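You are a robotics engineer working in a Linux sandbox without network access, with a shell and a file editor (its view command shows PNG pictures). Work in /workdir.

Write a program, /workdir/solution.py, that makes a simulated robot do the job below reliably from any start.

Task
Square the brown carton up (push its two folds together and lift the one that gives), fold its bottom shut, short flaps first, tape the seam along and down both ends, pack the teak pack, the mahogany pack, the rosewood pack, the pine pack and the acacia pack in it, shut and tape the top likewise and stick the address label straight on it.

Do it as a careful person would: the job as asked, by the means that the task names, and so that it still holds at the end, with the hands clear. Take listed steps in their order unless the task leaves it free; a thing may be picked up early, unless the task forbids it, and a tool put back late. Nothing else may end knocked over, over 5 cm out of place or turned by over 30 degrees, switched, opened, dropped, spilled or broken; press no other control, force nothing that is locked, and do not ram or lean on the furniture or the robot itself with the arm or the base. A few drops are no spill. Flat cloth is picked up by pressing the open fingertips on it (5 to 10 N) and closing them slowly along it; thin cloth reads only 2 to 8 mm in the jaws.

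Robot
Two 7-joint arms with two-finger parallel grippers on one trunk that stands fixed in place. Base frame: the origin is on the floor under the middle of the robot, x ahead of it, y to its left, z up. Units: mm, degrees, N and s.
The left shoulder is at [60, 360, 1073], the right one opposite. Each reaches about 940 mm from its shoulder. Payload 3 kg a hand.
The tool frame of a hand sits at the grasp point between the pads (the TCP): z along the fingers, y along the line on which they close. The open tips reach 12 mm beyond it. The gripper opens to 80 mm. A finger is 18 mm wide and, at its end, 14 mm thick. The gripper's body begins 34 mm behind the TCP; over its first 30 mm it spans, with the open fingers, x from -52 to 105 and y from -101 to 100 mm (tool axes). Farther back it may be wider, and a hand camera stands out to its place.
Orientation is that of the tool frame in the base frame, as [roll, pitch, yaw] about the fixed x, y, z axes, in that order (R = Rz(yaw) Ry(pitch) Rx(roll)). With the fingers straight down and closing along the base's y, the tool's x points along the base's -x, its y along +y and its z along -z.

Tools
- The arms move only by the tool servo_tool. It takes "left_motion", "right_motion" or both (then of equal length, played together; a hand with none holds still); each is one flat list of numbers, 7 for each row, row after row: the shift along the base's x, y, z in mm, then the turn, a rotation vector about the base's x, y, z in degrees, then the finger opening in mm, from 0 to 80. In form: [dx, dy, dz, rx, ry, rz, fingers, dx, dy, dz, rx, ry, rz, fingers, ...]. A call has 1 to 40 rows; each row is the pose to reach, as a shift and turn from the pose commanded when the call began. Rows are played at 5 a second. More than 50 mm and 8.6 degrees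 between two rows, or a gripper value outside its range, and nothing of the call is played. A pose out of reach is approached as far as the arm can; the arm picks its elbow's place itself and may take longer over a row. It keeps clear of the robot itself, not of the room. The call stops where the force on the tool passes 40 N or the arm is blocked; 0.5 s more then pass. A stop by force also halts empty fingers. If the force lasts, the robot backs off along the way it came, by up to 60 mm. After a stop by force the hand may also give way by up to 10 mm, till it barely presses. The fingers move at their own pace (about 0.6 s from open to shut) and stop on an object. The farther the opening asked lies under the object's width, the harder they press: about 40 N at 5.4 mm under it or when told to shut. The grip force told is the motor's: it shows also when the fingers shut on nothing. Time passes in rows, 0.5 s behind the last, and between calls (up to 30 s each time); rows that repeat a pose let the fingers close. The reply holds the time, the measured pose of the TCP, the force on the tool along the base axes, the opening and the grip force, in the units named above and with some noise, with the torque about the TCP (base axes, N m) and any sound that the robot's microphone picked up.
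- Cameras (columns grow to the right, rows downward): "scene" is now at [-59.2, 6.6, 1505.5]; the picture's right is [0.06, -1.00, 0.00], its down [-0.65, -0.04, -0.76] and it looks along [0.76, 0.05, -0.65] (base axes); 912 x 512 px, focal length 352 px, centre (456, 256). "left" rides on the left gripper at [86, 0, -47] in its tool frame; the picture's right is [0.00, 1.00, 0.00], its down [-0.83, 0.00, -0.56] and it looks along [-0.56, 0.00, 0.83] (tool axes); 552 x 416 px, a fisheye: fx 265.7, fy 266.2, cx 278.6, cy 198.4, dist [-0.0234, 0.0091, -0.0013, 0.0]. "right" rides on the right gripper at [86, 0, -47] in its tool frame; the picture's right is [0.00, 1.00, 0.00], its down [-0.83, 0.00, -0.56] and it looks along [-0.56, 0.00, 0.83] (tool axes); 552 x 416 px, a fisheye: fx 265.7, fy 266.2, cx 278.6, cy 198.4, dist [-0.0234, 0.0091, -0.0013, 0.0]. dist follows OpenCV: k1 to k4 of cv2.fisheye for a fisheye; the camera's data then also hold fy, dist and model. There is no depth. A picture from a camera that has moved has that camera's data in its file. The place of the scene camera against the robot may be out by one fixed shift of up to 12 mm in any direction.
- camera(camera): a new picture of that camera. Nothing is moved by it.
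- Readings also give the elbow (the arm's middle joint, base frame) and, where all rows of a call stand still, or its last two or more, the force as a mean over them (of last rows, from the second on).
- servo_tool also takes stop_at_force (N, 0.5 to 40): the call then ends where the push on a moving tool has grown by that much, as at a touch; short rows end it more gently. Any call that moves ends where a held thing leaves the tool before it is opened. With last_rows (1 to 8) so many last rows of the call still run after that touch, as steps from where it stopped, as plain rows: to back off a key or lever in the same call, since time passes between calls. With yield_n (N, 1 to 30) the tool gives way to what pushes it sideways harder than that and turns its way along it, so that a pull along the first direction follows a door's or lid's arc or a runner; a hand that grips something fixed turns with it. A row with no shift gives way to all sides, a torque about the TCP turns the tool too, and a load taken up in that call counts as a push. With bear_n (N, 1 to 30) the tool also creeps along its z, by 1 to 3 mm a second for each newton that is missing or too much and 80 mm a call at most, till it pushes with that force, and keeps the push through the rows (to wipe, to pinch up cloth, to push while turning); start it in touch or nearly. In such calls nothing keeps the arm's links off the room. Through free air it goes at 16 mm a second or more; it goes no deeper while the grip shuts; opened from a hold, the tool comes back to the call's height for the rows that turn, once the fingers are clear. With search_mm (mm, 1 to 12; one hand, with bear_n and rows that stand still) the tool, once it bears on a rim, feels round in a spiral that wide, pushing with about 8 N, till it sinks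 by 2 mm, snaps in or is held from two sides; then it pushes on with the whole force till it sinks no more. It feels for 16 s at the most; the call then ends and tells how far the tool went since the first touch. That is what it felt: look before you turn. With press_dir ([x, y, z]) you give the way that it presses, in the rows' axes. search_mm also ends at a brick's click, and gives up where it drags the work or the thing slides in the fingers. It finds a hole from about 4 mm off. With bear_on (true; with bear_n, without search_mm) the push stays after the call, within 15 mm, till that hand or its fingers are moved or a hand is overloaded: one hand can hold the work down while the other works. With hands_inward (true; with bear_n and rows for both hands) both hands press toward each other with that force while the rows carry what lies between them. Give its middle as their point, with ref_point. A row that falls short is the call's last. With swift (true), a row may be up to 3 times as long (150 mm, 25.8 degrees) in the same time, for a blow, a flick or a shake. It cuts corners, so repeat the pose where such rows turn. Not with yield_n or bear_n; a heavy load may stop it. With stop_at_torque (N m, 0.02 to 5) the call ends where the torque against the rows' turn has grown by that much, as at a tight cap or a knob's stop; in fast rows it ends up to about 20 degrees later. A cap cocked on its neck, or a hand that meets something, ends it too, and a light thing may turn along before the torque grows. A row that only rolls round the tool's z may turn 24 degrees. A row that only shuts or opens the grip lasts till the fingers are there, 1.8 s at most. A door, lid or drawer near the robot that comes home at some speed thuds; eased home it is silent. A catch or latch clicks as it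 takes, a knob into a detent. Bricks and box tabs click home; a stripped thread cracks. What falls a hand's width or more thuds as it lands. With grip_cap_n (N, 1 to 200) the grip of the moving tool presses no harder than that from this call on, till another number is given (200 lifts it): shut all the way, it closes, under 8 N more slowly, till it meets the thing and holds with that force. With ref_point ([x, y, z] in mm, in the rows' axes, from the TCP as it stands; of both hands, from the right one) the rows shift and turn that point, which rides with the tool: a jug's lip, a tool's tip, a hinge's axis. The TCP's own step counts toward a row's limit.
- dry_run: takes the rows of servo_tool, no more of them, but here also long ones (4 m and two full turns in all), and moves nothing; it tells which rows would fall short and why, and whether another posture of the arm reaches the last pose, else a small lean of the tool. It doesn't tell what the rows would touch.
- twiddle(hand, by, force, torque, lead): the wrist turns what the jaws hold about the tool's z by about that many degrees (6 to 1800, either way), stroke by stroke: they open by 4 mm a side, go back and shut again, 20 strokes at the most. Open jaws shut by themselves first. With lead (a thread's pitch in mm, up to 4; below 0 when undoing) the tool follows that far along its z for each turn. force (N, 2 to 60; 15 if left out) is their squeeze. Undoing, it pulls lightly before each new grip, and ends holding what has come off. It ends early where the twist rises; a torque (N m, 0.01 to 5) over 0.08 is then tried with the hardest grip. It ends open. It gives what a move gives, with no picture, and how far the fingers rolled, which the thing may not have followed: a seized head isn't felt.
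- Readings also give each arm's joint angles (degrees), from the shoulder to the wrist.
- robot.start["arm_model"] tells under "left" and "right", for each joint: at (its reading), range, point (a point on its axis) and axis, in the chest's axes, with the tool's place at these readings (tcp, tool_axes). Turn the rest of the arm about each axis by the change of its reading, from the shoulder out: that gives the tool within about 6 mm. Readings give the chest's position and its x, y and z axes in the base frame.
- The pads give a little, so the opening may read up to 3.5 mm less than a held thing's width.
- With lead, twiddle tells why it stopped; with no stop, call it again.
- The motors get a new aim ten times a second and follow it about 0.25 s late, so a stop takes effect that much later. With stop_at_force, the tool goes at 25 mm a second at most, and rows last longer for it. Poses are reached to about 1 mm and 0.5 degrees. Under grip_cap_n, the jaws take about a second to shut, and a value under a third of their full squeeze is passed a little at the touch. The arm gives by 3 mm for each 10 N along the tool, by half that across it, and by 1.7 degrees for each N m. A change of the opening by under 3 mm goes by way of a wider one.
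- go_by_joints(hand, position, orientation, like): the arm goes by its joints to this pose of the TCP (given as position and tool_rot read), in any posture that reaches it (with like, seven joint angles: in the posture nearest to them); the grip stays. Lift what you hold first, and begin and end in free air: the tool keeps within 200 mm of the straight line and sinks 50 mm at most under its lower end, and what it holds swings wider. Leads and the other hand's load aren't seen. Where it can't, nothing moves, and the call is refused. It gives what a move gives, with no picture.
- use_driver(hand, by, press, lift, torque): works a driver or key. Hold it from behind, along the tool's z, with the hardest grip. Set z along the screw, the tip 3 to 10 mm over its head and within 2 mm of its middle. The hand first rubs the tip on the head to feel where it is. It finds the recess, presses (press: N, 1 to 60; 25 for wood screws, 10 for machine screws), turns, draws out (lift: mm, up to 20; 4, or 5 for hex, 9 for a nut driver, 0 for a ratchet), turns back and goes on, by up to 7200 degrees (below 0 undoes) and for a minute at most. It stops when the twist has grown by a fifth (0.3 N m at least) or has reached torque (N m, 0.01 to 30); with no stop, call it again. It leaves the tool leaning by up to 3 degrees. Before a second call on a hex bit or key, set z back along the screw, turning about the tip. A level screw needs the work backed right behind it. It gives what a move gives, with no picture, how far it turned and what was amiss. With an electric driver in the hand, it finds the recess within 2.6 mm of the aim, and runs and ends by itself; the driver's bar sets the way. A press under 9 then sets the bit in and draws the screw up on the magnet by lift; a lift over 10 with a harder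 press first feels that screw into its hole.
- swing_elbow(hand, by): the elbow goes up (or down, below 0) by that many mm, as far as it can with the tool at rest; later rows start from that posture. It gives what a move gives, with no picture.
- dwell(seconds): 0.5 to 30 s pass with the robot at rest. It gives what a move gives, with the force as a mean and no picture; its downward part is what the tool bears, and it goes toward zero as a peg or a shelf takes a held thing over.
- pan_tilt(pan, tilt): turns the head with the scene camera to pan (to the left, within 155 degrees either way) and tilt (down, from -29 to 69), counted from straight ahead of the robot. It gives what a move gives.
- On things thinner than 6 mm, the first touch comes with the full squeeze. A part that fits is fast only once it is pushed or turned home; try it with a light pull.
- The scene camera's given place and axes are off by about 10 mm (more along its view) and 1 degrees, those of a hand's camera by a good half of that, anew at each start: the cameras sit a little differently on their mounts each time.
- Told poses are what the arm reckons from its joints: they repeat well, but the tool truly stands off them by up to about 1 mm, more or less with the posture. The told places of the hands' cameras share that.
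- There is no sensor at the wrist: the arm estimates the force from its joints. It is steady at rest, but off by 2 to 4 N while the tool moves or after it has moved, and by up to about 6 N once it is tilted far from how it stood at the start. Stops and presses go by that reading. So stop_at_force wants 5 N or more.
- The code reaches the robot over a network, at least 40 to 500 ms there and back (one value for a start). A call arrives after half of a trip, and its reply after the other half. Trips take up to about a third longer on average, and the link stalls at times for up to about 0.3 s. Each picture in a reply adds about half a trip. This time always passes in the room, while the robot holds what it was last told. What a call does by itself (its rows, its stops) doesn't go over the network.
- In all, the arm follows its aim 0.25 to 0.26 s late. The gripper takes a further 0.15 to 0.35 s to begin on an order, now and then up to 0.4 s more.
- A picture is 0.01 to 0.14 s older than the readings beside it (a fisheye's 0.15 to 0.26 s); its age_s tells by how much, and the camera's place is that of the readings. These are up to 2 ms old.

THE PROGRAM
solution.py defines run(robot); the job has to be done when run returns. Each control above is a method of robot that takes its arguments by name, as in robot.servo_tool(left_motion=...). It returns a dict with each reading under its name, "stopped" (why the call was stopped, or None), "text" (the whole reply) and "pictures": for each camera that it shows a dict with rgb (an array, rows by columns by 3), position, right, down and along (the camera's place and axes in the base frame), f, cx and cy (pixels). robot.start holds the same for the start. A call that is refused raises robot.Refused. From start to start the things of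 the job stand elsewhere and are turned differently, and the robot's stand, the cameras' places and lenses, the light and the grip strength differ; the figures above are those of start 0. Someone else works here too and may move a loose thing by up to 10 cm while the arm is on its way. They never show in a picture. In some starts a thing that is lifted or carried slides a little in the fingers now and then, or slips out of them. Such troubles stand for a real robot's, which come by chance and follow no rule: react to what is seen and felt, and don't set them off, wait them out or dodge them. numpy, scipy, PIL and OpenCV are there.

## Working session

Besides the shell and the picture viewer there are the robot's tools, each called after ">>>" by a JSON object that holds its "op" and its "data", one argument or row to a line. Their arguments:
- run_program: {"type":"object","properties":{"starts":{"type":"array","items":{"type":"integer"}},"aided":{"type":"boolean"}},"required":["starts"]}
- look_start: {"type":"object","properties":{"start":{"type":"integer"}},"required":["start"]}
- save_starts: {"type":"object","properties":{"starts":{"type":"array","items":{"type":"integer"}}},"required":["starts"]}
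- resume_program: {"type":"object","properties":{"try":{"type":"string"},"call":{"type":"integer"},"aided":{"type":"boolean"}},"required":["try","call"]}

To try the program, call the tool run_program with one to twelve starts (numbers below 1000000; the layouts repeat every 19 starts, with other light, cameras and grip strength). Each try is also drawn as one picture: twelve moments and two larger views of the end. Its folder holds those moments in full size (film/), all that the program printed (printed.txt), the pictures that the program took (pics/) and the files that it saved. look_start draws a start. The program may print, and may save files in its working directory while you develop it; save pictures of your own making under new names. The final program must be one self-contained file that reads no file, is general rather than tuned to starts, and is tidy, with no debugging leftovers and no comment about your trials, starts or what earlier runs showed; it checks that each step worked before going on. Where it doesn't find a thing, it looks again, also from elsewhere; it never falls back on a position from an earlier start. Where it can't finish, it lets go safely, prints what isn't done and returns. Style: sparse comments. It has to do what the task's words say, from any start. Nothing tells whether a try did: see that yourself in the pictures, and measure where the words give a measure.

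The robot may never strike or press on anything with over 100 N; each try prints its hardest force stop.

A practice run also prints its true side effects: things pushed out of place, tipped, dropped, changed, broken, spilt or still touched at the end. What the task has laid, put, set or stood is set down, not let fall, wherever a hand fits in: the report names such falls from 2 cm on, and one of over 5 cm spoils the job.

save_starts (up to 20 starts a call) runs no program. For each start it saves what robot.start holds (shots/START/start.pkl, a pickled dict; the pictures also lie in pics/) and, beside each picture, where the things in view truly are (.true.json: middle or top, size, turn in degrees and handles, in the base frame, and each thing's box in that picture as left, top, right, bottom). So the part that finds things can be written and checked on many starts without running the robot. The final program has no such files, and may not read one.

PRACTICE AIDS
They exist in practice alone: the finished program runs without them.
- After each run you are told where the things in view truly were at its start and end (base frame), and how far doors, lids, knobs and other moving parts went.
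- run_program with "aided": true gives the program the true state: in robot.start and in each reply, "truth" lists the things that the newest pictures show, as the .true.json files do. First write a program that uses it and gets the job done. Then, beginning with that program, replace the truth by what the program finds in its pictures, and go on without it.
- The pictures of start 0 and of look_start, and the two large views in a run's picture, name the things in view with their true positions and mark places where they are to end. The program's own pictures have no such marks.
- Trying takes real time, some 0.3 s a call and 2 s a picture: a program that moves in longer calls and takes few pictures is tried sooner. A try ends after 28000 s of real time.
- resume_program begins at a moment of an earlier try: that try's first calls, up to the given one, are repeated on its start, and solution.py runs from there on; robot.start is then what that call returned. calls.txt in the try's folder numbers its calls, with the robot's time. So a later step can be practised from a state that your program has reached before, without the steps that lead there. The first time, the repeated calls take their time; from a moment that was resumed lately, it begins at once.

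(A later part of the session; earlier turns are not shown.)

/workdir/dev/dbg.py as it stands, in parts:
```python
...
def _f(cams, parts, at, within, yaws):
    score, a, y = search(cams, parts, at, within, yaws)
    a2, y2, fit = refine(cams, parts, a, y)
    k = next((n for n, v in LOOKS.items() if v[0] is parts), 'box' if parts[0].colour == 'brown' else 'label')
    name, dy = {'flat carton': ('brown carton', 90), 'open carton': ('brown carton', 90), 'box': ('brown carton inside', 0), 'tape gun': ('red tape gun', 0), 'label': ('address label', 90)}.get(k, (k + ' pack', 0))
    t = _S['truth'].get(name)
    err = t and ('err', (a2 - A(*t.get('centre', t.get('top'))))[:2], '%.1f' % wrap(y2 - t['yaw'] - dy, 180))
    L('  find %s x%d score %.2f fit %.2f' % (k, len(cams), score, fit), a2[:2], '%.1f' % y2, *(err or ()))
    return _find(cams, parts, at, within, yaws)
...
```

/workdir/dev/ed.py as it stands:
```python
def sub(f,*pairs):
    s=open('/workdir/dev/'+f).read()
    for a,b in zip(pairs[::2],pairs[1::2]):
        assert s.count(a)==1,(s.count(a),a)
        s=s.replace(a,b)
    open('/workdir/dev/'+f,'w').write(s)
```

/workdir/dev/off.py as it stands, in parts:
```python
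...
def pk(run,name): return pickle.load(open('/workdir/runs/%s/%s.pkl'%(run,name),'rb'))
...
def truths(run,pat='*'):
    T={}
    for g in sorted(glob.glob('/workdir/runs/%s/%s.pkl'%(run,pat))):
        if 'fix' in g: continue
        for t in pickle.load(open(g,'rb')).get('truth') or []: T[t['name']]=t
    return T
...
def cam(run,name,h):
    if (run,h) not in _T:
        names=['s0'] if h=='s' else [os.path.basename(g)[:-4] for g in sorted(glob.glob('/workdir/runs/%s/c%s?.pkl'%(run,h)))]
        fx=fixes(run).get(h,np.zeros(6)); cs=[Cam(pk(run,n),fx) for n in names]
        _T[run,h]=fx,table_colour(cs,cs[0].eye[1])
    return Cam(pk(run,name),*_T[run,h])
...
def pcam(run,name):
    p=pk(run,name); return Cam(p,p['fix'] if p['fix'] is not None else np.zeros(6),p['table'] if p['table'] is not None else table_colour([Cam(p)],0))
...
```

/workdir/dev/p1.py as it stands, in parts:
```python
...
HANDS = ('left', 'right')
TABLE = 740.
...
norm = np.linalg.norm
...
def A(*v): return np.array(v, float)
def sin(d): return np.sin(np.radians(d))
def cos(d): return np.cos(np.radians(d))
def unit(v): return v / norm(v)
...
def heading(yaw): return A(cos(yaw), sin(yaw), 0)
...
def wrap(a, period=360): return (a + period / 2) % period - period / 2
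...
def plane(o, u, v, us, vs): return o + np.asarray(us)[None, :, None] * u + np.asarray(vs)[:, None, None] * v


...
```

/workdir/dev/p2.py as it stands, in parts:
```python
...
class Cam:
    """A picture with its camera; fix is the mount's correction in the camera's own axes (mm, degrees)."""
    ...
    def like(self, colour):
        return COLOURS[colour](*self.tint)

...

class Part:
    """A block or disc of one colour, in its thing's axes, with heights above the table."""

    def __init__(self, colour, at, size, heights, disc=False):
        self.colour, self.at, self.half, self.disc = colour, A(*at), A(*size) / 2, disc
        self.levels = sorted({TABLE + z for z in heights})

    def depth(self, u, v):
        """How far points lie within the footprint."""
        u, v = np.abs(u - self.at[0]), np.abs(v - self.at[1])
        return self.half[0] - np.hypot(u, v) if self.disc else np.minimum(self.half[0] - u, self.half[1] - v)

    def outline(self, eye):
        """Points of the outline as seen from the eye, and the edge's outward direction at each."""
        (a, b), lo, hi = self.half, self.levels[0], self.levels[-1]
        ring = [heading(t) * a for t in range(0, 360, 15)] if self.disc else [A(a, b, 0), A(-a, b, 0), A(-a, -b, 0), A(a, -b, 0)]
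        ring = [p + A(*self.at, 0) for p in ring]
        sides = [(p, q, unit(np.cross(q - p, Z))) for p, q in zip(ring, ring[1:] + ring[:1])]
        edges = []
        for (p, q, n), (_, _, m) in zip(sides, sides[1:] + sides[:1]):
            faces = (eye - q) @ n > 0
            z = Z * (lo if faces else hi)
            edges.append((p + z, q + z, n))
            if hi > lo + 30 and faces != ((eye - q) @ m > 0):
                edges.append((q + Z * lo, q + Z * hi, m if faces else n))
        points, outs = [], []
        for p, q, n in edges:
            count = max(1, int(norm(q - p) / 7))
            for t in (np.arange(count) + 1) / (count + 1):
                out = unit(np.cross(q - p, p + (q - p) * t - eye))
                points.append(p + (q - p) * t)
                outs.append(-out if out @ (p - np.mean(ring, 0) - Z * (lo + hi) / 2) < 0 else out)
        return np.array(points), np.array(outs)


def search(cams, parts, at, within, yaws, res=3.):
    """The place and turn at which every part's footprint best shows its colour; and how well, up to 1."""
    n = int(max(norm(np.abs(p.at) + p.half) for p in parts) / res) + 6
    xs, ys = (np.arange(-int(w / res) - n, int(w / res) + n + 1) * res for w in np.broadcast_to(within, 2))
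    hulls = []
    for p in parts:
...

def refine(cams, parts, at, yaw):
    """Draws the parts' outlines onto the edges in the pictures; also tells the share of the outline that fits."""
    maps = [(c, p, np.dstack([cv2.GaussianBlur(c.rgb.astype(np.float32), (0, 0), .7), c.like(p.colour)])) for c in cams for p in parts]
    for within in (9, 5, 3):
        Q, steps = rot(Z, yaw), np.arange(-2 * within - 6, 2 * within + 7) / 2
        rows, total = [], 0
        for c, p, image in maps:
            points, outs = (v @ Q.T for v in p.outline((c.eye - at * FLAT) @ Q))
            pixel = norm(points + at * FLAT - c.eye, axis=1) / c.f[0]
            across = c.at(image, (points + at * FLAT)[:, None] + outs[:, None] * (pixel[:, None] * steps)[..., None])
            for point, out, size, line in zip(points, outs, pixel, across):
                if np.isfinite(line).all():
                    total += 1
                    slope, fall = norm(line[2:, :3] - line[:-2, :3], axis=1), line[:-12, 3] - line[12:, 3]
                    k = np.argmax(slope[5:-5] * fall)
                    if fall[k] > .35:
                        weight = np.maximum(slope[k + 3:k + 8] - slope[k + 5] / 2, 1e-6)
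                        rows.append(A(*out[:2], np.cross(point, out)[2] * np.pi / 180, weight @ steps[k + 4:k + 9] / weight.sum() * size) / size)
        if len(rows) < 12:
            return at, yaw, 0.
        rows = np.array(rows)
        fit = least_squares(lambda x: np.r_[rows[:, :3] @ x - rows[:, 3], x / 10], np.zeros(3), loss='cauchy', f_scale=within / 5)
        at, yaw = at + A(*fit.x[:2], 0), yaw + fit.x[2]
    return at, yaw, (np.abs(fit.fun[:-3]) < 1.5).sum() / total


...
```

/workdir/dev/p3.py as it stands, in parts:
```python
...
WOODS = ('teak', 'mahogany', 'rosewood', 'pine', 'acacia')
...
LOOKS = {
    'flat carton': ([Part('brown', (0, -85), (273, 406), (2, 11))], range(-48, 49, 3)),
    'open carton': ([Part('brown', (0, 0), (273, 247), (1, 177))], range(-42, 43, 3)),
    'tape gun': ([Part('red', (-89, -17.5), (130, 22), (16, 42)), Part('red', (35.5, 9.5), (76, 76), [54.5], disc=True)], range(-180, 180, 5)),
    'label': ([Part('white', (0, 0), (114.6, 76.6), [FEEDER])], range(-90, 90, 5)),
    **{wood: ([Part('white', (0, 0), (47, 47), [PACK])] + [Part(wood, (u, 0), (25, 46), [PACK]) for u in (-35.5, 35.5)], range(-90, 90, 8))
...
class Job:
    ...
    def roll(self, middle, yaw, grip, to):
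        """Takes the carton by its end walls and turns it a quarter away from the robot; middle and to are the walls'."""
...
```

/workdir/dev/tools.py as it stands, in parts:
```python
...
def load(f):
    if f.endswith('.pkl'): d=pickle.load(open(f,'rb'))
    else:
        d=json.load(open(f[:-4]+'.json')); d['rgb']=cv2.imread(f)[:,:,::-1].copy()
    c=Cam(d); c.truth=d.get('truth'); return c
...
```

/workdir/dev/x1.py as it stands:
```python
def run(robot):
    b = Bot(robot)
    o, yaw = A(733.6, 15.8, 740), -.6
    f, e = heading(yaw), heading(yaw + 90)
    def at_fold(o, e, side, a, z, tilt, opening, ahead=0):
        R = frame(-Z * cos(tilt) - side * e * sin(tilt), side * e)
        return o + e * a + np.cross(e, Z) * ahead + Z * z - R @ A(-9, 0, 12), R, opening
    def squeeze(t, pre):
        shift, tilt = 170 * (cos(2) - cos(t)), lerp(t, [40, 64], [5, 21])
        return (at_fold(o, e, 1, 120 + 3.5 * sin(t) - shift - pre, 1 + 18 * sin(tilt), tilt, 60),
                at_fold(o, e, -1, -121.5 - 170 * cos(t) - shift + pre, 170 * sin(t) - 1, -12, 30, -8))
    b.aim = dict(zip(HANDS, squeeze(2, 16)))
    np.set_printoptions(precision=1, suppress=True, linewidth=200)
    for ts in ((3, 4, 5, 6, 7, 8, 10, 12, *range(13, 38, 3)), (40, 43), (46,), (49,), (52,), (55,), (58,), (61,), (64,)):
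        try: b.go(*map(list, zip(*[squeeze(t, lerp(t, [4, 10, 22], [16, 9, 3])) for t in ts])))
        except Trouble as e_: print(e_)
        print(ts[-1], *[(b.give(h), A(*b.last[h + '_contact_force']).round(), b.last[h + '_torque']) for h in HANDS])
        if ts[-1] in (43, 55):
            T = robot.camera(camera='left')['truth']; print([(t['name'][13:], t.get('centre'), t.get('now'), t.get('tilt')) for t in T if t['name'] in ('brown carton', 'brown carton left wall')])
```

View /workdir/pics/m.png

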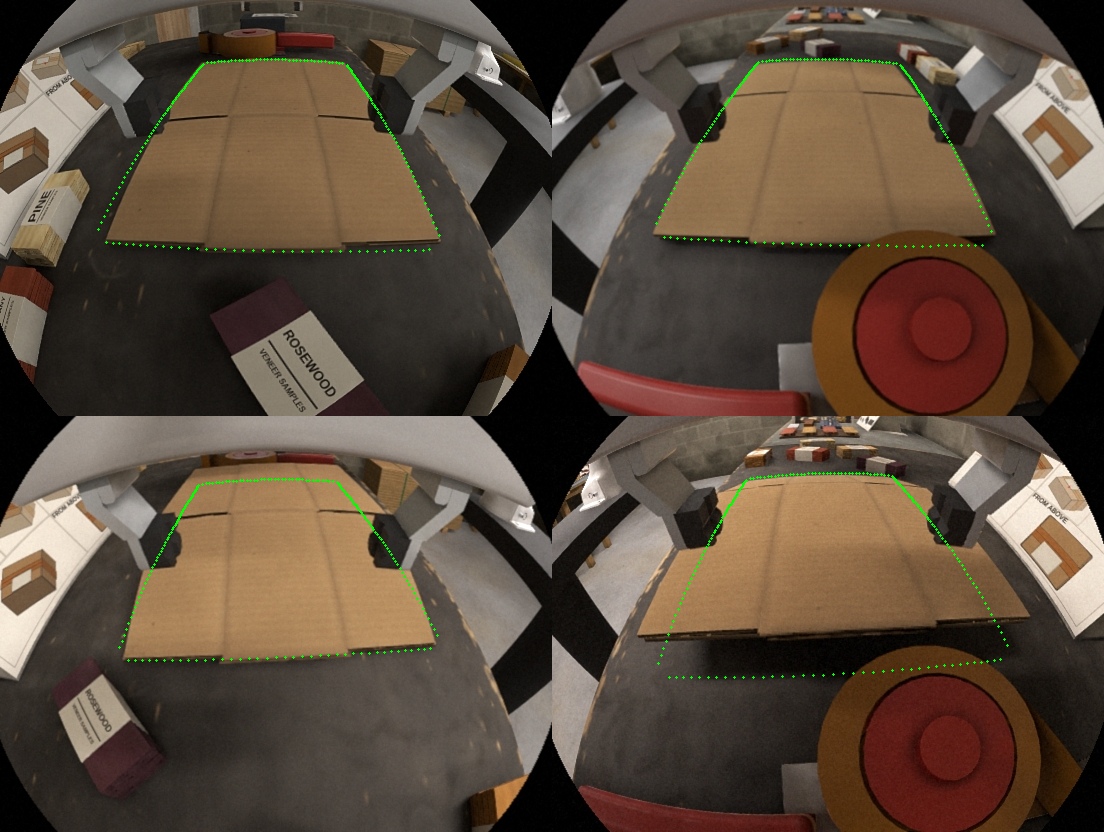

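```bash
cd /workdir/runs; cat > ../dev/lg.sh <<'E'
#!/bin/bash
# lg.sh run from-call to-call : compact log without transit moves
awk -v a=$2 -v b=$3 '/^#/{n=substr($1,2)+0} /^STEP/{n=$NF+0} /^  pic/{n=substr($2,1,3)+0} n>=a&&n<=b' /workdir/runs/$1/log.txt | grep -vE "^#[0-9]+ t=[0-9]+ (locate|see_box|survey|withdraw|take_stock)[^|]*\|" | sed -E 's/ q\[[^]]*\]//g; s/<[a-z_]+:[0-9]+//; s/\[ +/[/g; s/ +/ /g; s/\. / /g; s/\.\]/]/g' | awk '!(/^ pic/ && p){print} {p=/^ pic/}' | cut -c1-${4:-200}
E
chmod +x ../dev/lg.sh; ../dev/lg.sh 058_start192 79 330 | grep -E "find|pic|STEP|heard|bear|lay_strip|fold_|held|!!" | head -150
```

```text
 pic 079r locate:588 in [666.0, 11.0, 828.0] -96.0; left wall 92.0
 find open carton x2 score 0.70 fit 0.61 [710.5 6.6] -6.1 err [-0.5 0.6] -0.1
STEP stand_up () call 79
 pic 083l locate:588 in [666.0, 11.0, 828.0] -96.0; left wall 92.0
 find open carton x2 score 0.71 fit 0.60 [710.5 6.8] -6.1 err [-0.5 0.8] -0.1
STEP fold_short (160, 0, 4) call 96
 pic 103l see_box:606 in [675.0, 10.0, 921.0] -90.0; left wall 90.0
 find box x2 score 0.42 fit 0.52 [678.5 8.8] 90.0 err [3.5 -1.2] -0.0
#107 t=180 fold_short:804 | l [704 208 1053] g[-0.4 -0.9 0.4] F[1 1 -0] 80.1/0 | r [704 -192 1053] g[-0.2 -0.4 -0.2] F[-0 -1 0] 80.1/0
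#110 t=183 fold_short:804 | l [705 209 1035] g[0.5 -0.2 0.4] F[1 -1 1] 80.1/0 | r [704 -192 1035] g[-0.3 0.2 0.2] F[0 -1 0] 80.1/0
#111 t=184 fold_short:805 | l [706 208 995] g[0.8 -0.8 0.2] F[-0 -0 1] 80.1/0 | r [704 -192 994] g[-0.4 -0 -0.6] F[1 -1 0] 80.1/0
#112 t=192 fold_short:807 | l [705 154 905] g[0.4 -4.1 -0.1] F[-1 -5 2] 80.1/0 | r [703 -135 904] g[-1.5 4.9 -0.8] F[1 5 0] 80.1/0
#114 t=200 fold_short:810 | l [705 185 1055] g[0.3 0.3 -0.4] F[0 -0 -0] 80.1/0 | r [704 -166 1055] g[-0.7 0.3 -0.3] F[2 -1 0] 80.1/0
STEP swing (4.0,) call 114
 pic 120l see_box:606 in [676.0, 10.0, 921.0] -90.0; left B 90.8; left wall 89.6; right B 91.6
 find box x2 score 0.59 fit 0.62 [677.6 8 ] 90.1 err [1.6 -2 ] 0.1
 pic 137l see_box:606 back T 1.0; front T 0.9; in [678.0, 12.0, 921.0] -176.0; left B 90.7; right B 91.5
 find box x2 score 0.45 fit 0.57 [676.8 10.7] 3.8 err [-1.2 -1.3] -0.2
STEP fold_long () call 138
 find box x2 score 0.45 fit 0.56 [676.8 10.7] 3.8 err [-1.2 -1.3] -0.2
#139 t=235 fold_long:827 | l [670 133 1058] g[0.8 -0.4 -0.2] F[-2 -0 0] 59.8/0 | r [685 -112 1058] g[-0.3 0.1 -0.5] F[2 0 1] 60.1/0
#142 t=237 fold_long:827 | l [669 132 1037] g[0.2 -0.5 0.5] F[-1 -1 1] 59.8/0 | r [685 -112 1037] g[-0.2 -0.1 0.3] F[2 -0 1] 60.1/0
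#143 t=239 fold_long:828 | l [669 131 995] g[0.4 0 -0.3] F[-2 -1 -0] 59.8/0 | r [685 -109 995] g[-0.1 0.5 0.2] F[2 -1 1] 60.1/0
#144 t=245 fold_long:829 | l [676 47 944] g[1.1 1.1 4.9] F[-2 4 8] 59.6/0 | r [680 -26 943] g[0.9 -1.7 4.1] F[1 -4 8] 60.1/0
#145 t=247 fold_long:831 | l [673 61 1043] g[-0.4 -0.4 0.3] F[-0 1 -1] 59.8/0 | r [680 -39 1043] g[-0.1 0.9 -0.2] F[3 -0 0] 60.1/0
STEP tape (True,) call 145
 pic 150l see_box:606 back B 47.2; back T 1.1; front B 47.2; front T 0.8; in [679.0, 9.0, 921.0] -176.0; left B 90.6; right B 91.4
 find box x2 score 0.45 fit 0.55 [677.7 7.9] 3.3 err [-1.3 -1.1] -0.7
 pic 155r locate:588 back B 47.2; back T 1.1; front B 47.2; in [679.0, 9.0, 921.0] -176.0; right B 91.4
 find tape gun x1 score 0.90 fit 0.98 [749.4 -260.7] 3.2 err [1.4 0.3] 0.2
 pic 166r locate:588 back B 47.2; back T 1.1; front B 47.2; in [679.0, 9.0, 921.0] -176.0; left B 90.6; right B 91.4
 find tape gun x1 score 0.91 fit 0.98 [763.1 -232.3] 3.3 err [2.1 0.7] 0.3
#178 t=296 bear:879 | r [767 13 1120] g[0 -0.1 1.2] F[3 1 3] 22.0/23 heard: rip
#179 t=298 bear:879 | r [766 13 1120] g[-0.7 -0.3 4.5] F[4 1 9] 22.0/23
#180 t=301 lay_strip:890 | r [664 7 1120] g[0.4 -0.3 4.5] F[4 1 10] 22.0/23 heard: rip, rip
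#181 t=307 lay_strip:892 | l [685 67 952] g[0.5 -0.3 0.4] F[-2 1 1] 59.8/0
#182 t=308 lay_strip:894 | l [685 67 944] g[0.5 -0.6 7.4] F[-6 1 16] 59.6/0
#183 t=309 bear:879 | r [664 7 1120] g[0.1 -0.2 4.5] F[3 1 9] 22.0/23
#184 t=313 lay_strip:896 | r [561 1 1120] g[-0.2 0.1 4.6] F[2 2 10] 22.0/23 heard: rip, rip
#185 t=316 lay_strip:899 | r [365 -10 952] g[-0.2 0.3 0 ] F[2 1 -2] 22.0/23
#186 t=317 bear:879 | r [367 -10 952] g[-2.7 -0 -0.6] F[-6 2 -2] 22.0/23 heard: rip
#187 t=319 bear:879 | r [368 -10 952] g[-2.8 -0.1 -0.7] F[-8 2 -2] 22.0/23
#188 t=320 bear:879 | r [369 -10 951] g[-3.3 -0.1 -0.9] F[-9 2 -2] 22.0/23
#189 t=323 lay_strip:902 | r [369 -9 908] g[-3.2 0.2 -0.8] F[-6 2 -2] 22.0/23 heard: rip, rip
#190 t=325 lay_strip:904 | r [434 -6 1019] g[-0.4 0.1 0.1] F[0 1 -2] 22.0/24
#191 t=327 lay_strip:907 | r [453 -5 1030] g[-0.8 0.2 0.4] F[-1 0 -2] 22.0/23 heard: snap
#192 t=329 lay_strip:910 | r [451 -5 1160] g[0.1 0.2 -0.3] F[3 2 -3] 22.0/23
 pic 202r check_tape:948 back B 90.1; front B 90.3; in [681.0, 9.0, 921.0] -176.0; left B 91.0; left wall 89.1; right B 91.4
STEP spin (364.0,) call 202
 pic 207l see_box:606 back B 90.1; back T 0.5; front B 90.3; front T 1.1; in [681.0, 9.0, 921.0] -176.0; left B 91.0; right B 91.4
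 find box x2 score 0.60 fit 0.58 [680.3 7.5] 3.9 err [-0.7 -1.5] -0.1
 pic 241l see_box:606 back B 90.0; front B 90.3; in [675.0, 10.0, 921.0] 4.0; left B 90.7; left wall 89.1; right B 91.3
 find box x2 score 0.59 fit 0.59 [676.6 9.4] 3.9 err [1.6 -0.6] -0.1
STEP tape (False,) call 242
 find box x2 score 0.60 fit 0.60 [676.6 9.4] 3.9 err [1.6 -0.6] -0.1
 pic 246r locate:588 back B 90.0; front B 90.3; in [675.0, 10.0, 921.0] 4.0; left B 90.7; right B 91.3
 find tape gun x1 score 0.87 fit 0.98 [761.1 -232.3] 3.1 err [-0.9 -0.3] 0.1
#257 t=435 bear:879 | r [643 7 1124] g[0 -0.4 5.2] F[3 1 9] 22.0/24 heard: rip
#258 t=436 bear:879 | r [644 7 1124] g[0.5 0 4.1] F[2 1 6] 22.0/23
#259 t=439 lay_strip:896 | r [561 1 1124] g[1.1 0 3.9] F[4 1 7] 22.0/23 heard: rip, rip
#260 t=442 lay_strip:899 | r [360 -12 952] g[0.7 -0 -0.5] F[2 2 -2] 22.0/23
#261 t=444 bear:879 | r [362 -12 951] g[-2.5 0.3 -1.1] F[-5 -0 -2] 22.0/24 heard: rip
#262 t=445 bear:879 | r [363 -12 951] g[-3.4 0.1 -1.4] F[-7 0 -2] 22.0/24
#263 t=448 lay_strip:902 | r [363 -12 909] g[-3 -0 -0.5] F[-5 1 -1] 22.0/23 heard: rip
#264 t=450 lay_strip:904 | r [429 -7 1019] g[0.1 0.2 0.3] F[1 1 -2] 22.0/23
#265 t=452 lay_strip:907 | r [448 -6 1029] g[-0.1 0.5 -0.4] F[-1 1 -2] 22.0/23 heard: snap
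#266 t=455 lay_strip:910 | r [451 -6 1160] g[0.6 0.2 -0.2] F[2 2 -4] 22.0/24
 pic 276r check_tape:948 back B 90.3; front B 90.2; in [676.0, 11.0, 921.0] 5.0; left B 90.6; left wall 89.1; right B 91.2
STEP spin (270,) call 276
 pic 281l see_box:606 back B 90.3; back T 0.5; front B 90.2; in [676.0, 11.0, 921.0] 5.0; left B 90.6; left wall 89.1; right B 91.2
 find box x2 score 0.60 fit 0.58 [678.2 9.9] 4.5 err [2.2 -1.1] -0.5
 pic 305l see_box:606 back B 90.3; front B 90.2; in [676.0, 9.0, 921.0] 91.0; left B 90.6; left wall 89.1; right B 91.2
 find box x2 score 0.68 fit 0.68 [675.4 9.5] 90.6 err [-0.6 0.5] -0.4
STEP lay_down () call 306
 find box x2 score 0.68 fit 0.69 [675.4 9.5] 90.6 err [-0.6 0.5] -0.4
STEP set_upright () call 318
 pic 325l see_box:606 in [764.0, 8.0, 828.0] 90.0; left B 90.0; left wall 89.1; right B 90.0
 find box x2 score 0.75 fit 0.84 [677.5 7.4] 90.1 err [-86.5 -0.6] 0.1
```

```bash
cd /workdir/runs; ../dev/lg.sh 058_start192 330 500 170 | grep -vE "^#.* (roll|swing|reach)" | awk '/STEP pack/{n++} n<=1 || /find|STEP|heard|draw_in|!!|pic.*see_box/' | head -110; ../dev/lg.sh 058_start192 0 500 | grep -E "STEP" | tr '\n' ';' | sed 's/STEP //g'
```

```text
STEP pack ('teak',) call 338
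 pic 344l see_box:606 front T 0.7; in [675.0, 8.0, 748.0] 90.0; left B 89.9; left wall 89.1; right B 89.9
 find box x2 score 0.45 fit 0.58 [675.8 7.8] 89.6 err [0.8 -0.2] -0.4
#347 t=580 pack:1033 | r [430 -469 1100] g[-0.5 1.2 0.2] F[1 -2 -0] 79.6/0
 pic 351l locate:588 front B 90.1; front T 0.7; in [675.0, 8.0, 748.0] 90.0; right B 89.9
 find teak x1 score 0.76 fit 0.90 [593.9 320.1] 5.1 err [-0.1 -0.9] 0.1
#352 t=586 move_pack:1047 | l [593 319 976] g[-0.8 -0.9 0.5] F[-0 -0 2] 66.0/0
#354 t=588 move_pack:1047 | l [594 320 865] g[0 -0.3 0 ] F[1 -0 0] 66.0/0
 pic 355l move_pack:1048 back B 90.2; front B 90.1; front T 0.7; in [675.0, 8.0, 748.0] 90.0; right B 89.9
 find teak x1 score 0.79 fit 0.98 [596.3 321 ] 5.3 err [2.3 -0 ] 0.3
#356 t=589 move_pack:1052 | l [596 320 795] g[-0.7 -0.9 0.4] F[-0 1 1] 66.0/0
#357 t=591 move_pack:1053 | l [596 320 765] g[-0.1 -0.6 0.1] F[-0 0 0] 66.0/0
#358 t=593 move_pack:1054 | l [596 320 765] g[-0.1 -0.7 0 ] F[-0 0 0] 45.8/22
#359 t=595 move_pack:1056 | l [596 320 815] g[-0.2 -0.7 -0.1] F[0 -0 -1] 45.8/23
#360 t=596 stow:1068 | l [595 320 975] g[-1 -1 -0.3] F[1 1 -2] 45.8/23
#361 t=598 stow:1068 | l [687 7 974] g[-0.5 -0.4 -0.5] F[-0 0 -1] 45.8/23
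#363 t=600 stow:1068 | l [687 7 955] g[-0.8 -0.8 -0.3] F[-0 -1 -1] 45.8/23
#364 t=606 stow:1069 | l [706 6 858] g[-0.4 -1.1 0.1] F[0 -0 1] 45.8/23
#365 t=608 stow:1082 | l [702 -19 786] g[-0.3 -0.7 0.4] F[-1 0 0] 45.8/23
#366 t=610 stow:1083 | l [702 -19 774] g[-0.5 -0.5 0 ] F[-1 0 0] 45.8/23
#367 t=611 stow:1084 | l [702 -19 774] g[-0.5 -0.6 0.1] F[-1 0 1] 57.6/0
#368 t=613 stow:1088 | l [702 26 795] g[-0 -0.7 0.3] F[0 -1 1] 0.0/17
#369 t=615 stow:1089 | l [702 -10 774] g[-0.7 -0.4 0.1] F[-1 0 2] 0.0/17
#370 t=618 stow:1090 | l [702 -10 774] g[-0.6 -0.7 0.4] F[-1 0 1] 80.1/0
#371 t=619 stow:1091 | l [702 7 776] g[-0.4 -0.8 0.5] F[-0 1 1] 60.1/0
#372 t=622 stow:1092 | l [702 7 975] g[-0.6 -0.7 0.3] F[-1 -0 1] 60.1/0
STEP pack ('mahogany',) call 372
 pic 378l see_box:606 back T -0.6; in [677.0, 5.0, 748.0] 90.0; left B 89.9; left wall 89.1; right B 89.9; te [699.0, -89.0, 761.0] 0.0 0
 find box x2 score 0.45 fit 0.53 [677 4.7] 89.6 err [-0 -0.3] -0.4
 find mahogany x1 score 0.82 fit 0.80 [710.3 336.4] -81.5 err [0.3 -0.6] 0.5
 find mahogany x1 score 0.81 fit 0.82 [710.2 336.6] -81.5 err [0.2 -0.4] 0.5
 find mahogany x1 score 0.84 fit 0.90 [710.1 335.5] -81.4 err [0.1 -1.5] 0.6
STEP pack ('rosewood',) call 411
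 pic 417l see_box:606 back T -1.3; in [678.0, 3.0, 748.0] 88.0; left B 89.8; left wall 89.1; ma [700.0, 101.0, 761.0] 180.0 0; right B 89.8; te [698.0, -90.0, 761.0] -2.0
 find box x2 score 0.46 fit 0.56 [678.3 3.4] 88.3 err [0.3 0.4] 0.3
 find rosewood x1 score 0.73 fit 0.83 [799.3 382.7] -78.0 err [-0.7 -0.3] 0.0
 find rosewood x1 score 0.75 fit 0.93 [799.2 382.7] -77.9 err [-0.8 -0.3] 0.1
STEP pack ('pine',) call 444
 pic 450l see_box:606 back T -1.5; in [678.0, 3.0, 748.0] 88.0; left B 89.8; left wall 89.1; ma [700.0, 101.0, 761.0] 180.0 0; right B 89.8; ro [703.0, 1.0, 758.0] 178.0 
 find box x2 score 0.42 fit 0.52 [678.4 3.3] 88.3 err [0.4 0.3] 0.3
 find pine x1 score 0.66 fit 0.72 [902.3 399.2] 80.3 err [-0.7 0.2] 0.3
#460 t=750 draw_in:1012 | l [815 394 986] g[-0.5 -1.4 0.6] F[-1 -1 2] 5.3/0
#462 t=752 draw_in:1012 | l [816 394 983] g[-0.2 -1.2 0.4] F[-0 -1 2] 5.3/0
#463 t=755 draw_in:1013 | l [891 398 808] g[-0.1 -0.7 0.5] F[0 1 1] 5.3/0
#464 t=758 draw_in:1014 | l [906 398 783] g[-0.2 -0.9 4.7] F[-4 1 8] 5.3/0
#465 t=760 draw_in:1015 | l [832 395 783] g[0.8 -1.2 4.5] F[3 -1 9] 5.3/0
#466 t=762 draw_in:1016 | l [810 394 982] g[-0.8 -1.4 -0.1] F[-1 -1 1] 5.3/0
 find pine x1 score 0.73 fit 0.70 [828.1 395.7] 80.3 err [0.1 -0.3] 0.3
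 find pine x1 score 0.73 fit 0.67 [828.2 395.7] 80.3 err [0.2 -0.3] 0.3
 find pine x1 score 0.75 fit 0.82 [827.3 394.6] 80.6 err [-0.7 -1.4] 0.6
STEP pack ('acacia',) call 492
 pic 498l see_box:606 back T -1.5; in [678.0, 3.0, 748.0] 88.0; left B 89.8; left wall 89.1; ma [700.0, 101.0, 761.0] 180.0 0; pi [702.0, 2.0, 786.0] -2.0 0; right B 89.8
 find box x2 score 0.43 fit 0.52 [678.6 3.3] 88.3 err [0.6 0.3] 0.3
take_stock () call 0;square () call 49;stand_up () call 79;fold_short (160, 0, 4) call 96;swing (4.0,) call 114;fold_long () call 138;tape (True,) call 145;spin (364.0,) call 202;tape (False,) call 242;spin (270,) call 276;lay_down () call 306;set_upright () call 318;pack ('teak',) call 338;pack ('mahogany',) call 372;pack ('rosewood',) call 411;pack ('pine',) call 444;pack ('acacia',) call 492;
```

```bash
cd /workdir/dev; cp p1.py p1.bak; cp p2.py p2.bak; cp p3.py p3.bak; python3 - <<'E'
from ed import sub
s=open('p2.py').read()
old=s[s.index("class Part:"):s.index("def refine(")]
new='''class Part:
    """A block or disc of one colour in its thing's axes, given by sections: their heights above the table and sideways shifts."""

    def __init__(self, colour, at, size, heights, shifts=0, disc=False):
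        self.colour, self.at, self.half, self.disc = colour, A(*at), A(*size) / 2, disc
        self.sections = [A(0, shift, TABLE + z) for z, shift in np.broadcast(heights, shifts)]
        ring = [heading(t)[:2] for t in range(0, 360, 15)] if disc else itertools.product((-1, 1), repeat=2)
        self.corners = np.array([A(*(self.at + self.half * k), 0) + section for k in ring for section in self.sections])

    def depth(self, u, v):
        """How far points lie within a section."""
        u, v = np.abs(u - self.at[0]), np.abs(v - self.at[1])
        return self.half[0] - np.hypot(u, v) if self.disc else np.minimum(self.half[0] - u, self.half[1] - v)

    def outline(self, eye):
        """Points of the outline as seen from the eye, and the edge's outward direction at each."""
        rays = self.corners - eye
        hull = self.corners[cv2.convexHull((rays[:, :2] / rays[:, 2:]).astype(np.float32), returnPoints=False)[:, 0]]
        points, outs = [], []
        for p, q in zip(hull, np.roll(hull, -1, 0)):
            out = unit(np.cross(q - p, p - eye))
            for point in np.linspace(p, q, int(norm(q - p) / 7) + 2)[1:-1]:
                points.append(point)
                outs.append(out * np.sign(out @ (p - self.corners.mean(0))))
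        return np.array(points), np.array(outs)


def search(cams, parts, at, within, yaws, res=3.):
    """The place and turn at which every part's sections best show its colour; and how well, up to 1."""
    n = int(max(norm(np.abs(p.at) + p.half) + np.abs(p.sections)[:, 1].max() for p in parts) / res) + 6
    xs, ys = (np.arange(-int(w / res) - n, int(w / res) + n + 1) * res for w in np.broadcast_to(within, 2))
    maps = [[np.dstack([c.at(c.like(p.colour), plane(A(at[0], at[1], s[2]), X, Y, xs, ys)) for c in cams]) for s in p.sections] for p in parts]

    @functools.cache
    def hull(k, shifts):
        seen = np.min([np.roll(m, shift, (1, 0)) for m, shift in zip(maps[k], shifts)], 0)
        count = np.isfinite(seen).sum(2)
        return np.where(count, np.nansum(seen, 2) / np.maximum(count, 1), .3).astype(np.float32)

    u, v = np.meshgrid(*[np.arange(-n, n + 1) * res] * 2)
    best = (-1, None, None)
    for yaw in yaws:
        scores = []
        for k, p in enumerate(parts):
            d = p.depth(u * cos(yaw) + v * sin(yaw), v * cos(yaw) - u * sin(yaw))
            inside, ring = (d > 1) & (d < 30), (d < -1) & (d > -14)
            shifts = tuple((round(s[1] * sin(yaw) / res), round(-s[1] * cos(yaw) / res)) for s in p.sections)
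            scores.append(cv2.matchTemplate(hull(k, shifts), (inside / inside.sum() - ring / ring.sum()).astype(np.float32), cv2.TM_CCORR))
        _, score, _, (i, j) = cv2.minMaxLoc((np.min(scores, 0) + np.mean(scores, 0)) / 2)
        best = max(best, (score, A(at[0] + xs[i + n], at[1] + ys[j + n], TABLE), yaw), key=lambda b: b[0])
    return best


'''
sub('p2.py',old,new)
sub('p3.py',"[54.5], disc=True)","54.5, disc=True)")
E
cat > t8.py <<'E'
exec(open('off.py').read())
def lying(t):
    top = 7 + 170 * sin(t)
    return [Part('brown', (0, 0), (273, 240 + 7 * sin(t)), (.5, 7, top - 7, top), np.repeat([0, -170 * cos(t)], 2))]
def test(run,names,ts):
    cams=[pcam(run,n) for n in names]; T=truths(run,names[0]); T.update(truths(run,names[-1]))
    c=T.get('brown carton'); w=T.get('brown carton left wall'); print(run,names,c and (c['centre'],c['yaw']),w and w['now'])
    at=A(*(c or T['brown carton inside']).get('centre',[720,10])[:2],740)+A(20,-15,0); t0=time.time(); R=[]
    for t in ts:
        s,a,y=search(cams,lying(t),at,130,range(-48,49,3),4.); R.append((s,t,a,y))
    R.sort(key=lambda r:-r[0]); t1=time.time()-t0
    for s,t,a,y in R[:4]:
        a2,y2,f=refine(cams,lying(t),a,y); print('   t=%d score %.2f fit %.2f'%(t,s,f),a2[:2],'%.1f'%y2)
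    print('   %.1fs'%t1)
ts=(*range(2,24,2),*range(25,80,6),*range(80,101,4))
test('058_start203',('036l','037r'),ts)
test('058_start196',('061l','062r'),ts)
test('058_start196',('074l',),ts)
test('058_start192',('078l','079r'),ts)
test('058_start200',('037l','038r'),ts)
E
python3 t8.py
```

```text
058_start203 ('036l', '037r') ([730.0, 215.0, 742.0], -90.0) 2.0
   t=2 score 0.29 fit 0.31 [675.2 218.3] -3.1
   t=4 score 0.28 fit 0.22 [780.2 206.1] -6.5
   t=14 score 0.26 fit 0.31 [666.1 209.7] 3.4
   t=12 score 0.26 fit 0.28 [664.1 207. ] 8.8
   3.0s
058_start196 ('061l', '062r') ([732.0, 6.0, 742.0], -88.0) 13.6
   t=14 score 0.34 fit 0.35 [670.5  -1.7] 5.8
   t=16 score 0.32 fit 0.36 [671.2  -0.7] 2.5
   t=18 score 0.29 fit 0.30 [665.1  -7.8] 0.8
   t=12 score 0.28 fit 0.27 [669.9  -0.9] 7.7
   2.8s
058_start196 ('074l',) ([732.0, 6.0, 742.0], -88.0) 13.6
   t=16 score 0.79 fit 0.44 [732.2   1. ] 2.3
   t=14 score 0.79 fit 0.61 [732.    1.2] 2.3
   t=18 score 0.75 fit 0.41 [732.4   0.9] 2.3
   t=12 score 0.72 fit 0.78 [732.1   1.2] 2.4
   1.6s
058_start192 ('078l', '079r') ([711.0, 6.0, 742.0], -96.0) 92.0
   t=92 score 0.69 fit 0.57 [710.4   6.6] -6.1
   t=88 score 0.68 fit 0.51 [712.4   7. ] -4.5
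   t=96 score 0.64 fit 0.47 [710.3   3.9] -6.3
   t=84 score 0.61 fit 0.40 [712.6   7.7] -4.2
   3.0s
058_start200 ('037l', '038r') ([659.0, 54.0, 742.0], -85.0) 2.0
   t=2 score 0.34 fit 0.34 [601.7  51.9] 2.1
   t=4 score 0.30 fit 0.28 [721.1  56.2] 4.2
   t=20 score 0.26 fit 0.08 [571.8   6.5] 2.5
   t=6 score 0.25 fit 0.32 [717.2  56. ] 4.3
   2.9s
```

```bash
cd /workdir/dev; grep -E "pic .*(survey|take_stock)" ../runs/058_start203/log.txt | head -22 | cut -c1-40 | tr '\n' ';'; echo; grep -E "pic .*survey" ../runs/058_start200/log.txt | head -12 | cut -c1-30 | tr '\n' ';'; echo; grep -E "pic .*survey" ../runs/058_start196/log.txt | head -12 | cut -c1-30 | tr '\n' ';'; ls -d ../runs/057*; ls ../runs/057_start114 | tr '\n' ' '; cat >> off.py <<'E'
def calib(run):
    """the 6+6 calibration cams of a p-build run"""
    out={}
    for h in 'lr':
        names=sorted(os.path.basename(g)[:-4] for g in glob.glob('/workdir/runs/%s/[0-9]*%s.pkl'%(run,h)))
        st=pickle.load(open(sorted(glob.glob('/workdir/runs/%s/state*.pk'%run))[1],'rb')); H={'l':'left','r':'right'}[h]
        out[H]=[Cam(pk(run,n),st['mount'][H],st['table'][H]) for n in names[:6]]
    return out
E
```

```text
  pic 004s take_stock:551 in [685.0, 215;  pic 006l take_stock:558 in [685.0, 215;  pic 007r take_stock:558 in [685.0, 215;  pic 009l take_stock:558 in [685.0, 215;  pic 010r take_stock:558 in [685.0, 215;  pic 012l take_stock:558 in [685.0, 215;  pic 013r take_stock:558 in [685.0, 215;  pic 015l take_stock:558 in [685.0, 215;  pic 016r take_stock:558 in [685.0, 215;  pic 018l take_stock:558 in [685.0, 215;  pic 019r take_stock:558 in [685.0, 215;  pic 021l take_stock:558 in [685.0, 215;  pic 022r take_stock:558 in [685.0, 215;  pic 029s survey:573<take_stock:566 in ;  pic 065s survey:573<locate:589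 in [690;  pic 080s survey:573<locate:589 in [690;  pic 095s survey:573<locate:589 in [690;  pic 110s survey:573<locate:589 in [690;  pic 125s survey:573<locate:589 in [690;  pic 142s survey:573<locate:589 in [690;  pic 157s survey:573<locate:589 in [690;  pic 172s survey:573<locate:589 in [690;
  pic 030s survey:573<take_sto;  pic 064s survey:573<locate:5;  pic 079s survey:573<locate:5;  pic 094s survey:573<locate:5;  pic 109s survey:573<locate:5;  pic 124s survey:573<locate:5;  pic 141s survey:573<locate:5;  pic 156s survey:573<locate:5;  pic 171s survey:573<locate:5;  pic 186s survey:573<locate:5;  pic 201s survey:573<locate:5;  pic 218s survey:573<locate:5;
  pic 030s survey:573<take_sto;  pic 035l survey:577<take_sto;  pic 069s survey:573<locate:5;  pic 074l survey:577<locate:5;  pic 089s survey:573<locate:5;  pic 104s survey:573<locate:5;  pic 109l survey:577<locate:5;  pic 124s survey:573<locate:5;  pic 129l survey:577<locate:5;  pic 144s survey:573<locate:5;  pic 149l survey:577<locate:5;  pic 169s survey:573<locate:5;../runs/057_start114
../runs/057_start115
../runs/057_start124
../runs/057_start125
../runs/057_start129
../runs/057_start130
calls.txt film film.png pics printed.txt s0.pkl s0.png solution.py 
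```

```bash
cd /workdir/dev; for d in ../runs/057*; do echo $d $(ls $d/*.pkl | wc -l); done; ls ../runs/057_start124 | tr '\n' ' '; cat > t8.py <<'E'
exec(open('off.py').read())
def lying(t):
    top = 7 + 170 * sin(t)
    return [Part('brown', (0, 0), (273, 240 - 6 * cos(t) + 7 * sin(t)), (.5, 7, top - 7, top), np.repeat([0, -170 * cos(t)], 2))]
def test(cams,T,ts):
    c=T.get('brown carton'); w=T.get('brown carton left wall'); o=A(*c['centre'][:2],740); print(o[:2],c['yaw'],w and w['now'],end=': ')
    at=o+A(20,-15,0); R=[]
    for t in ts:
        s,a,y=search(cams,lying(t),at,130,range(-48,49,3),4.); R.append((s,t,a,y))
    R.sort(key=lambda r:-r[0])
    for s,t,a,y in R[:3]:
        a2,y2,f=refine(cams,lying(t),a,y); print(' | t=%d %.2f %.2f'%(t,s,f),(a2-o)[:2],'%.1f'%wrap(y2-c['yaw']-90),end='')
    print()
ts=(*range(2,24,2),*range(25,80,9),*range(80,101,4))
print()
for r in (196,203,200,192):
    run='058_start%d'%r; C=calib(run); T=truths(run,'0[01]*')
    test([C['left'][5],C['right'][5]],T,ts); test([C['left'][0],C['right'][0]],T,ts)
test([pcam('058_start196','074l')],truths('058_start196','0[67]*'),ts)
test([pcam('058_start192',n) for n in ('078l','079r')],truths('058_start192','07*'),ts)
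E
python3 t8.py
```

```text
../runs/057_start114 1
../runs/057_start115 23
../runs/057_start124 23
../runs/057_start125 1
../runs/057_start129 23
../runs/057_start130 21
calls.txt cl0.pkl cl0.png cl1.pkl cl1.png cl2.pkl cl2.png cl3.pkl cl3.png cl4.pkl cl4.png cl5.pkl cl5.png cl6.pkl cl6.png cr0.pkl cr0.png cr1.pkl cr1.png cr2.pkl cr2.png cr3.pkl cr3.png cr4.pkl cr4.png cr5.pkl cr5.png cr6.pkl cr6.png film film.png fix.pkl fl.pkl fl.png fr.pkl fr.png g0.pkl g0.png g1.pkl g1.png l0.pkl l0.png p0.pkl p0.png p1.pkl p1.png pics printed.txt s0.pkl s0.png solution.py 
[730.  15.] -90.0 2.0:  | t=2 0.19 0.28 [40.  -2.4] -0.2 | t=4 0.17 0.24 [48.1 -4. ] -1.0 | t=61 0.16 0.07 [  53.2 -142.1] -14.9
[730.  15.] -90.0 2.0:  | t=4 0.79 0.50 [-0.5 -0. ] -0.0 | t=2 0.78 0.75 [-0.7  1.4] -0.0 | t=6 0.74 0.47 [-0.2 -2. ] 0.1
[730. 215.] -90.0 2.0:  | t=70 0.22 0.30 [   8.1 -120.6] 0.0 | t=43 0.22 0.16 [   5.1 -145.8] 0.2 | t=52 0.21 0.08 [  59.8 -105.7] -17.3
[730. 215.] -90.0 2.0:  | t=4 0.84 0.58 [ 0.3 -0.4] -0.2 | t=2 0.82 0.81 [0.4 0.5] -0.1 | t=6 0.79 0.58 [-7.8 -1.5] -0.2
[659.  54.] -85.0 2.0:  | t=52 0.20 0.00 [-48.  -67.4] -26.5 | t=43 0.19 0.04 [-49.3 -48.4] -24.9 | t=70 0.18 0.43 [  41.9 -125.8] -0.5
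[659.  54.] -85.0 2.0:  | t=2 0.69 0.74 [-1.1 -1.3] 0.4 | t=4 0.69 0.72 [-2.7 -1.2] -0.2 | t=6 0.64 0.70 [-5.4 -2.9] -0.4
[722. 126.] -96.0 2.0:  | t=52 0.18 0.00 [-108.  -75.] -15.0 | t=2 0.18 0.24 [71.9 -8. ] 1.4 | t=34 0.18 0.29 [ 32.8 -50.9] 1.4
[722. 126.] -96.0 2.0:  | t=2 0.81 0.78 [ 0.  -1.7] -0.1 | t=4 0.78 0.62 [-4.  -0.9] -0.1 | t=6 0.72 0.62 [-7.9 -1.4] -0.3
[732.   6.] -88.0 13.6:  | t=16 0.80 0.44 [ 0.1 -2.1] 0.3 | t=18 0.77 0.42 [ 0.3 -2.2] 0.3 | t=14 0.75 0.69 [-0.1 -1.9] 0.3
[711.   6.] -96.0 92.0:  | t=92 0.69 0.54 [-0.5  0.8] -0.1 | t=88 0.68 0.52 [1.4 1. ] 1.4 | t=96 0.64 0.48 [-0.7 -2.5] -0.3
```

```bash
cd /workdir/dev; cat > t9.py <<'E'
exec(open('off.py').read())
def sets():
    for r in (196,203,200,192):
        run='058_start%d'%r; yield r,calib(run),truths(run,'0[012]*')
    for r in (115,124,129,130):
        run='057_start%d'%r; yield r,{H:[cam(run,'c%s%d'%(H[0],i),H[0]) for i in range(6)] for H in HANDS},truths(run)
NM={'tape gun':('red tape gun',0),'label':('address label',90),**{w:(w+' pack',0) for w in WOODS}}
if __name__=='__main__':
  for r,C,T in sets():
    mid=(C['left'][0].eye[1]+C['right'][0].eye[1])/2; s=''; t0=time.time()
    for name,(tn,dy) in NM.items():
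        if tn not in T: continue
        parts,yaws=LOOKS[name]; t=T[tn]; o=A(*t['centre'][:2],740)
        R=[(search(C[h],parts,A(755,mid+k*330),(215,390),yaws),h) for h,k in zip(HANDS,(1,-1))]
        R.sort(key=lambda x:-x[0][0]); (sc,a,y),h=R[0]; a2,y2,f=refine(C[h],parts,a,y)
        s+=' | %s %.2f(%.2f) %.2f %s %.0f'%(name[:3],sc,R[1][0][0],f,(a2-o)[:2].round(),wrap(y2-t['yaw']-dy,180))
    print(r,s,'%.0fs'%(time.time()-t0))
E
python3 t9.py | sed 's/\. / /g; s/\.\]/]/g; s/\[ */[/g; s/  */ /g'
```

```text
196 | tap 0.91(0.06) 0.91 [-1 1] 0 | lab 0.55(0.37) 0.64 [248 654] 0 | tea 0.78(0.06) 1.00 [-1 -1] 0 | mah 0.81(0.04) 0.93 [-1 -1] -0 | ros 0.71(0.04) 0.80 [-2 -0] 1 | pin 0.72(0.15) 0.78 [-1 -1] -0 | aca 0.70(0.06) 0.86 [-1 -1] 1 3s
203 | tap 0.92(0.06) 0.94 [0 1] 0 | lab 0.64(0.44) 1.00 [-0 0] -0 | tea 0.79(0.06) 1.00 [1 0] 0 | mah 0.76(0.06) 0.80 [-0 1] -0 | ros 0.81(0.06) 0.80 [-0 0] 0 | pin 0.61(0.12) 0.54 [-25 0] -2 | aca 0.83(0.08) 0.94 [0 0] 0 3s
200 | tap 0.91(0.08) 0.98 [1 0] 0 | lab 0.66(0.52) 0.95 [1 -0] -1 | tea 0.78(0.12) 1.00 [-0 0] -0 | mah 0.75(0.12) 0.74 [0 -1] -1 | ros 0.73(0.12) 0.82 [0 0] 0 | pin 0.67(0.63) 0.71 [1 -1] 1 | aca 0.80(0.18) 0.94 [0 0] 0 3s
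192 | tap 0.89(0.07) 0.92 [-0 -0] 0 | lab 0.48(0.33) 0.91 [-0 -1] 0 | tea 0.68(0.12) 1.00 [-0 -1] 0 | mah 0.79(0.06) 0.81 [-6 -0] 0 | ros 0.68(0.06) 0.80 [-1 0] 0 | pin 0.66(0.37) 0.60 [-1 0] 0 | aca 0.75(0.23) 0.96 [-1 -0] -0 3s
115 | tap 0.87(0.07) 0.94 [1 -1] -0 | lab 0.84(0.43) 1.00 [1 -0] 0 | tea 0.79(0.33) 1.00 [-0 -0] -0 | mah 0.85(0.10) 1.00 [-0 1] 0 | ros 0.80(0.10) 0.78 [-6 5] -0 | pin 0.49(0.19) 0.63 [-2 0] 0 | aca 0.69(0.45) 0.75 [-2 2] -1 3s
124 | tap 0.90(0.11) 0.94 [0 -0] 0 | lab 0.70(0.44) 0.91 [0 -1] -1 | tea 0.78(0.13) 1.00 [-1 -0] 0 | mah 0.72(0.13) 0.73 [-0 -0] -0 | ros 0.72(0.13) 0.69 [-2 0] -0 | pin 0.62(0.61) 0.57 [-26 20] -8 | aca 0.77(0.22) 0.95 [-0 -1] 0 3s
129 | tap 0.85(0.11) 0.90 [-1 1] -0 | lab 0.88(0.47) 1.00 [-1 1] 0 | tea 0.78(0.09) 0.80 [-2 -0] 1 | mah 0.86(0.09) 1.00 [-1 1] -0 | ros 0.83(0.09) 0.85 [-7 2] 1 | pin 0.60(0.12) 0.64 [-16 5] 0 | aca 0.64(0.12) 0.71 [-2 1] -0 3s
130 | tap 0.93(0.12) 0.94 [-1 -0] 0 | lab 0.82(0.53) 0.98 [-1 0] 0 | tea 0.80(0.08) 1.00 [1 0] 0 | mah 0.83(0.08) 0.80 [0 -0] -0 | ros 0.75(0.08) 0.77 [-0 -1] 0 | pin 0.63(0.10) 0.62 [-24 13] -2 | aca 0.84(0.10) 0.78 [-4 1] -0 3s
```

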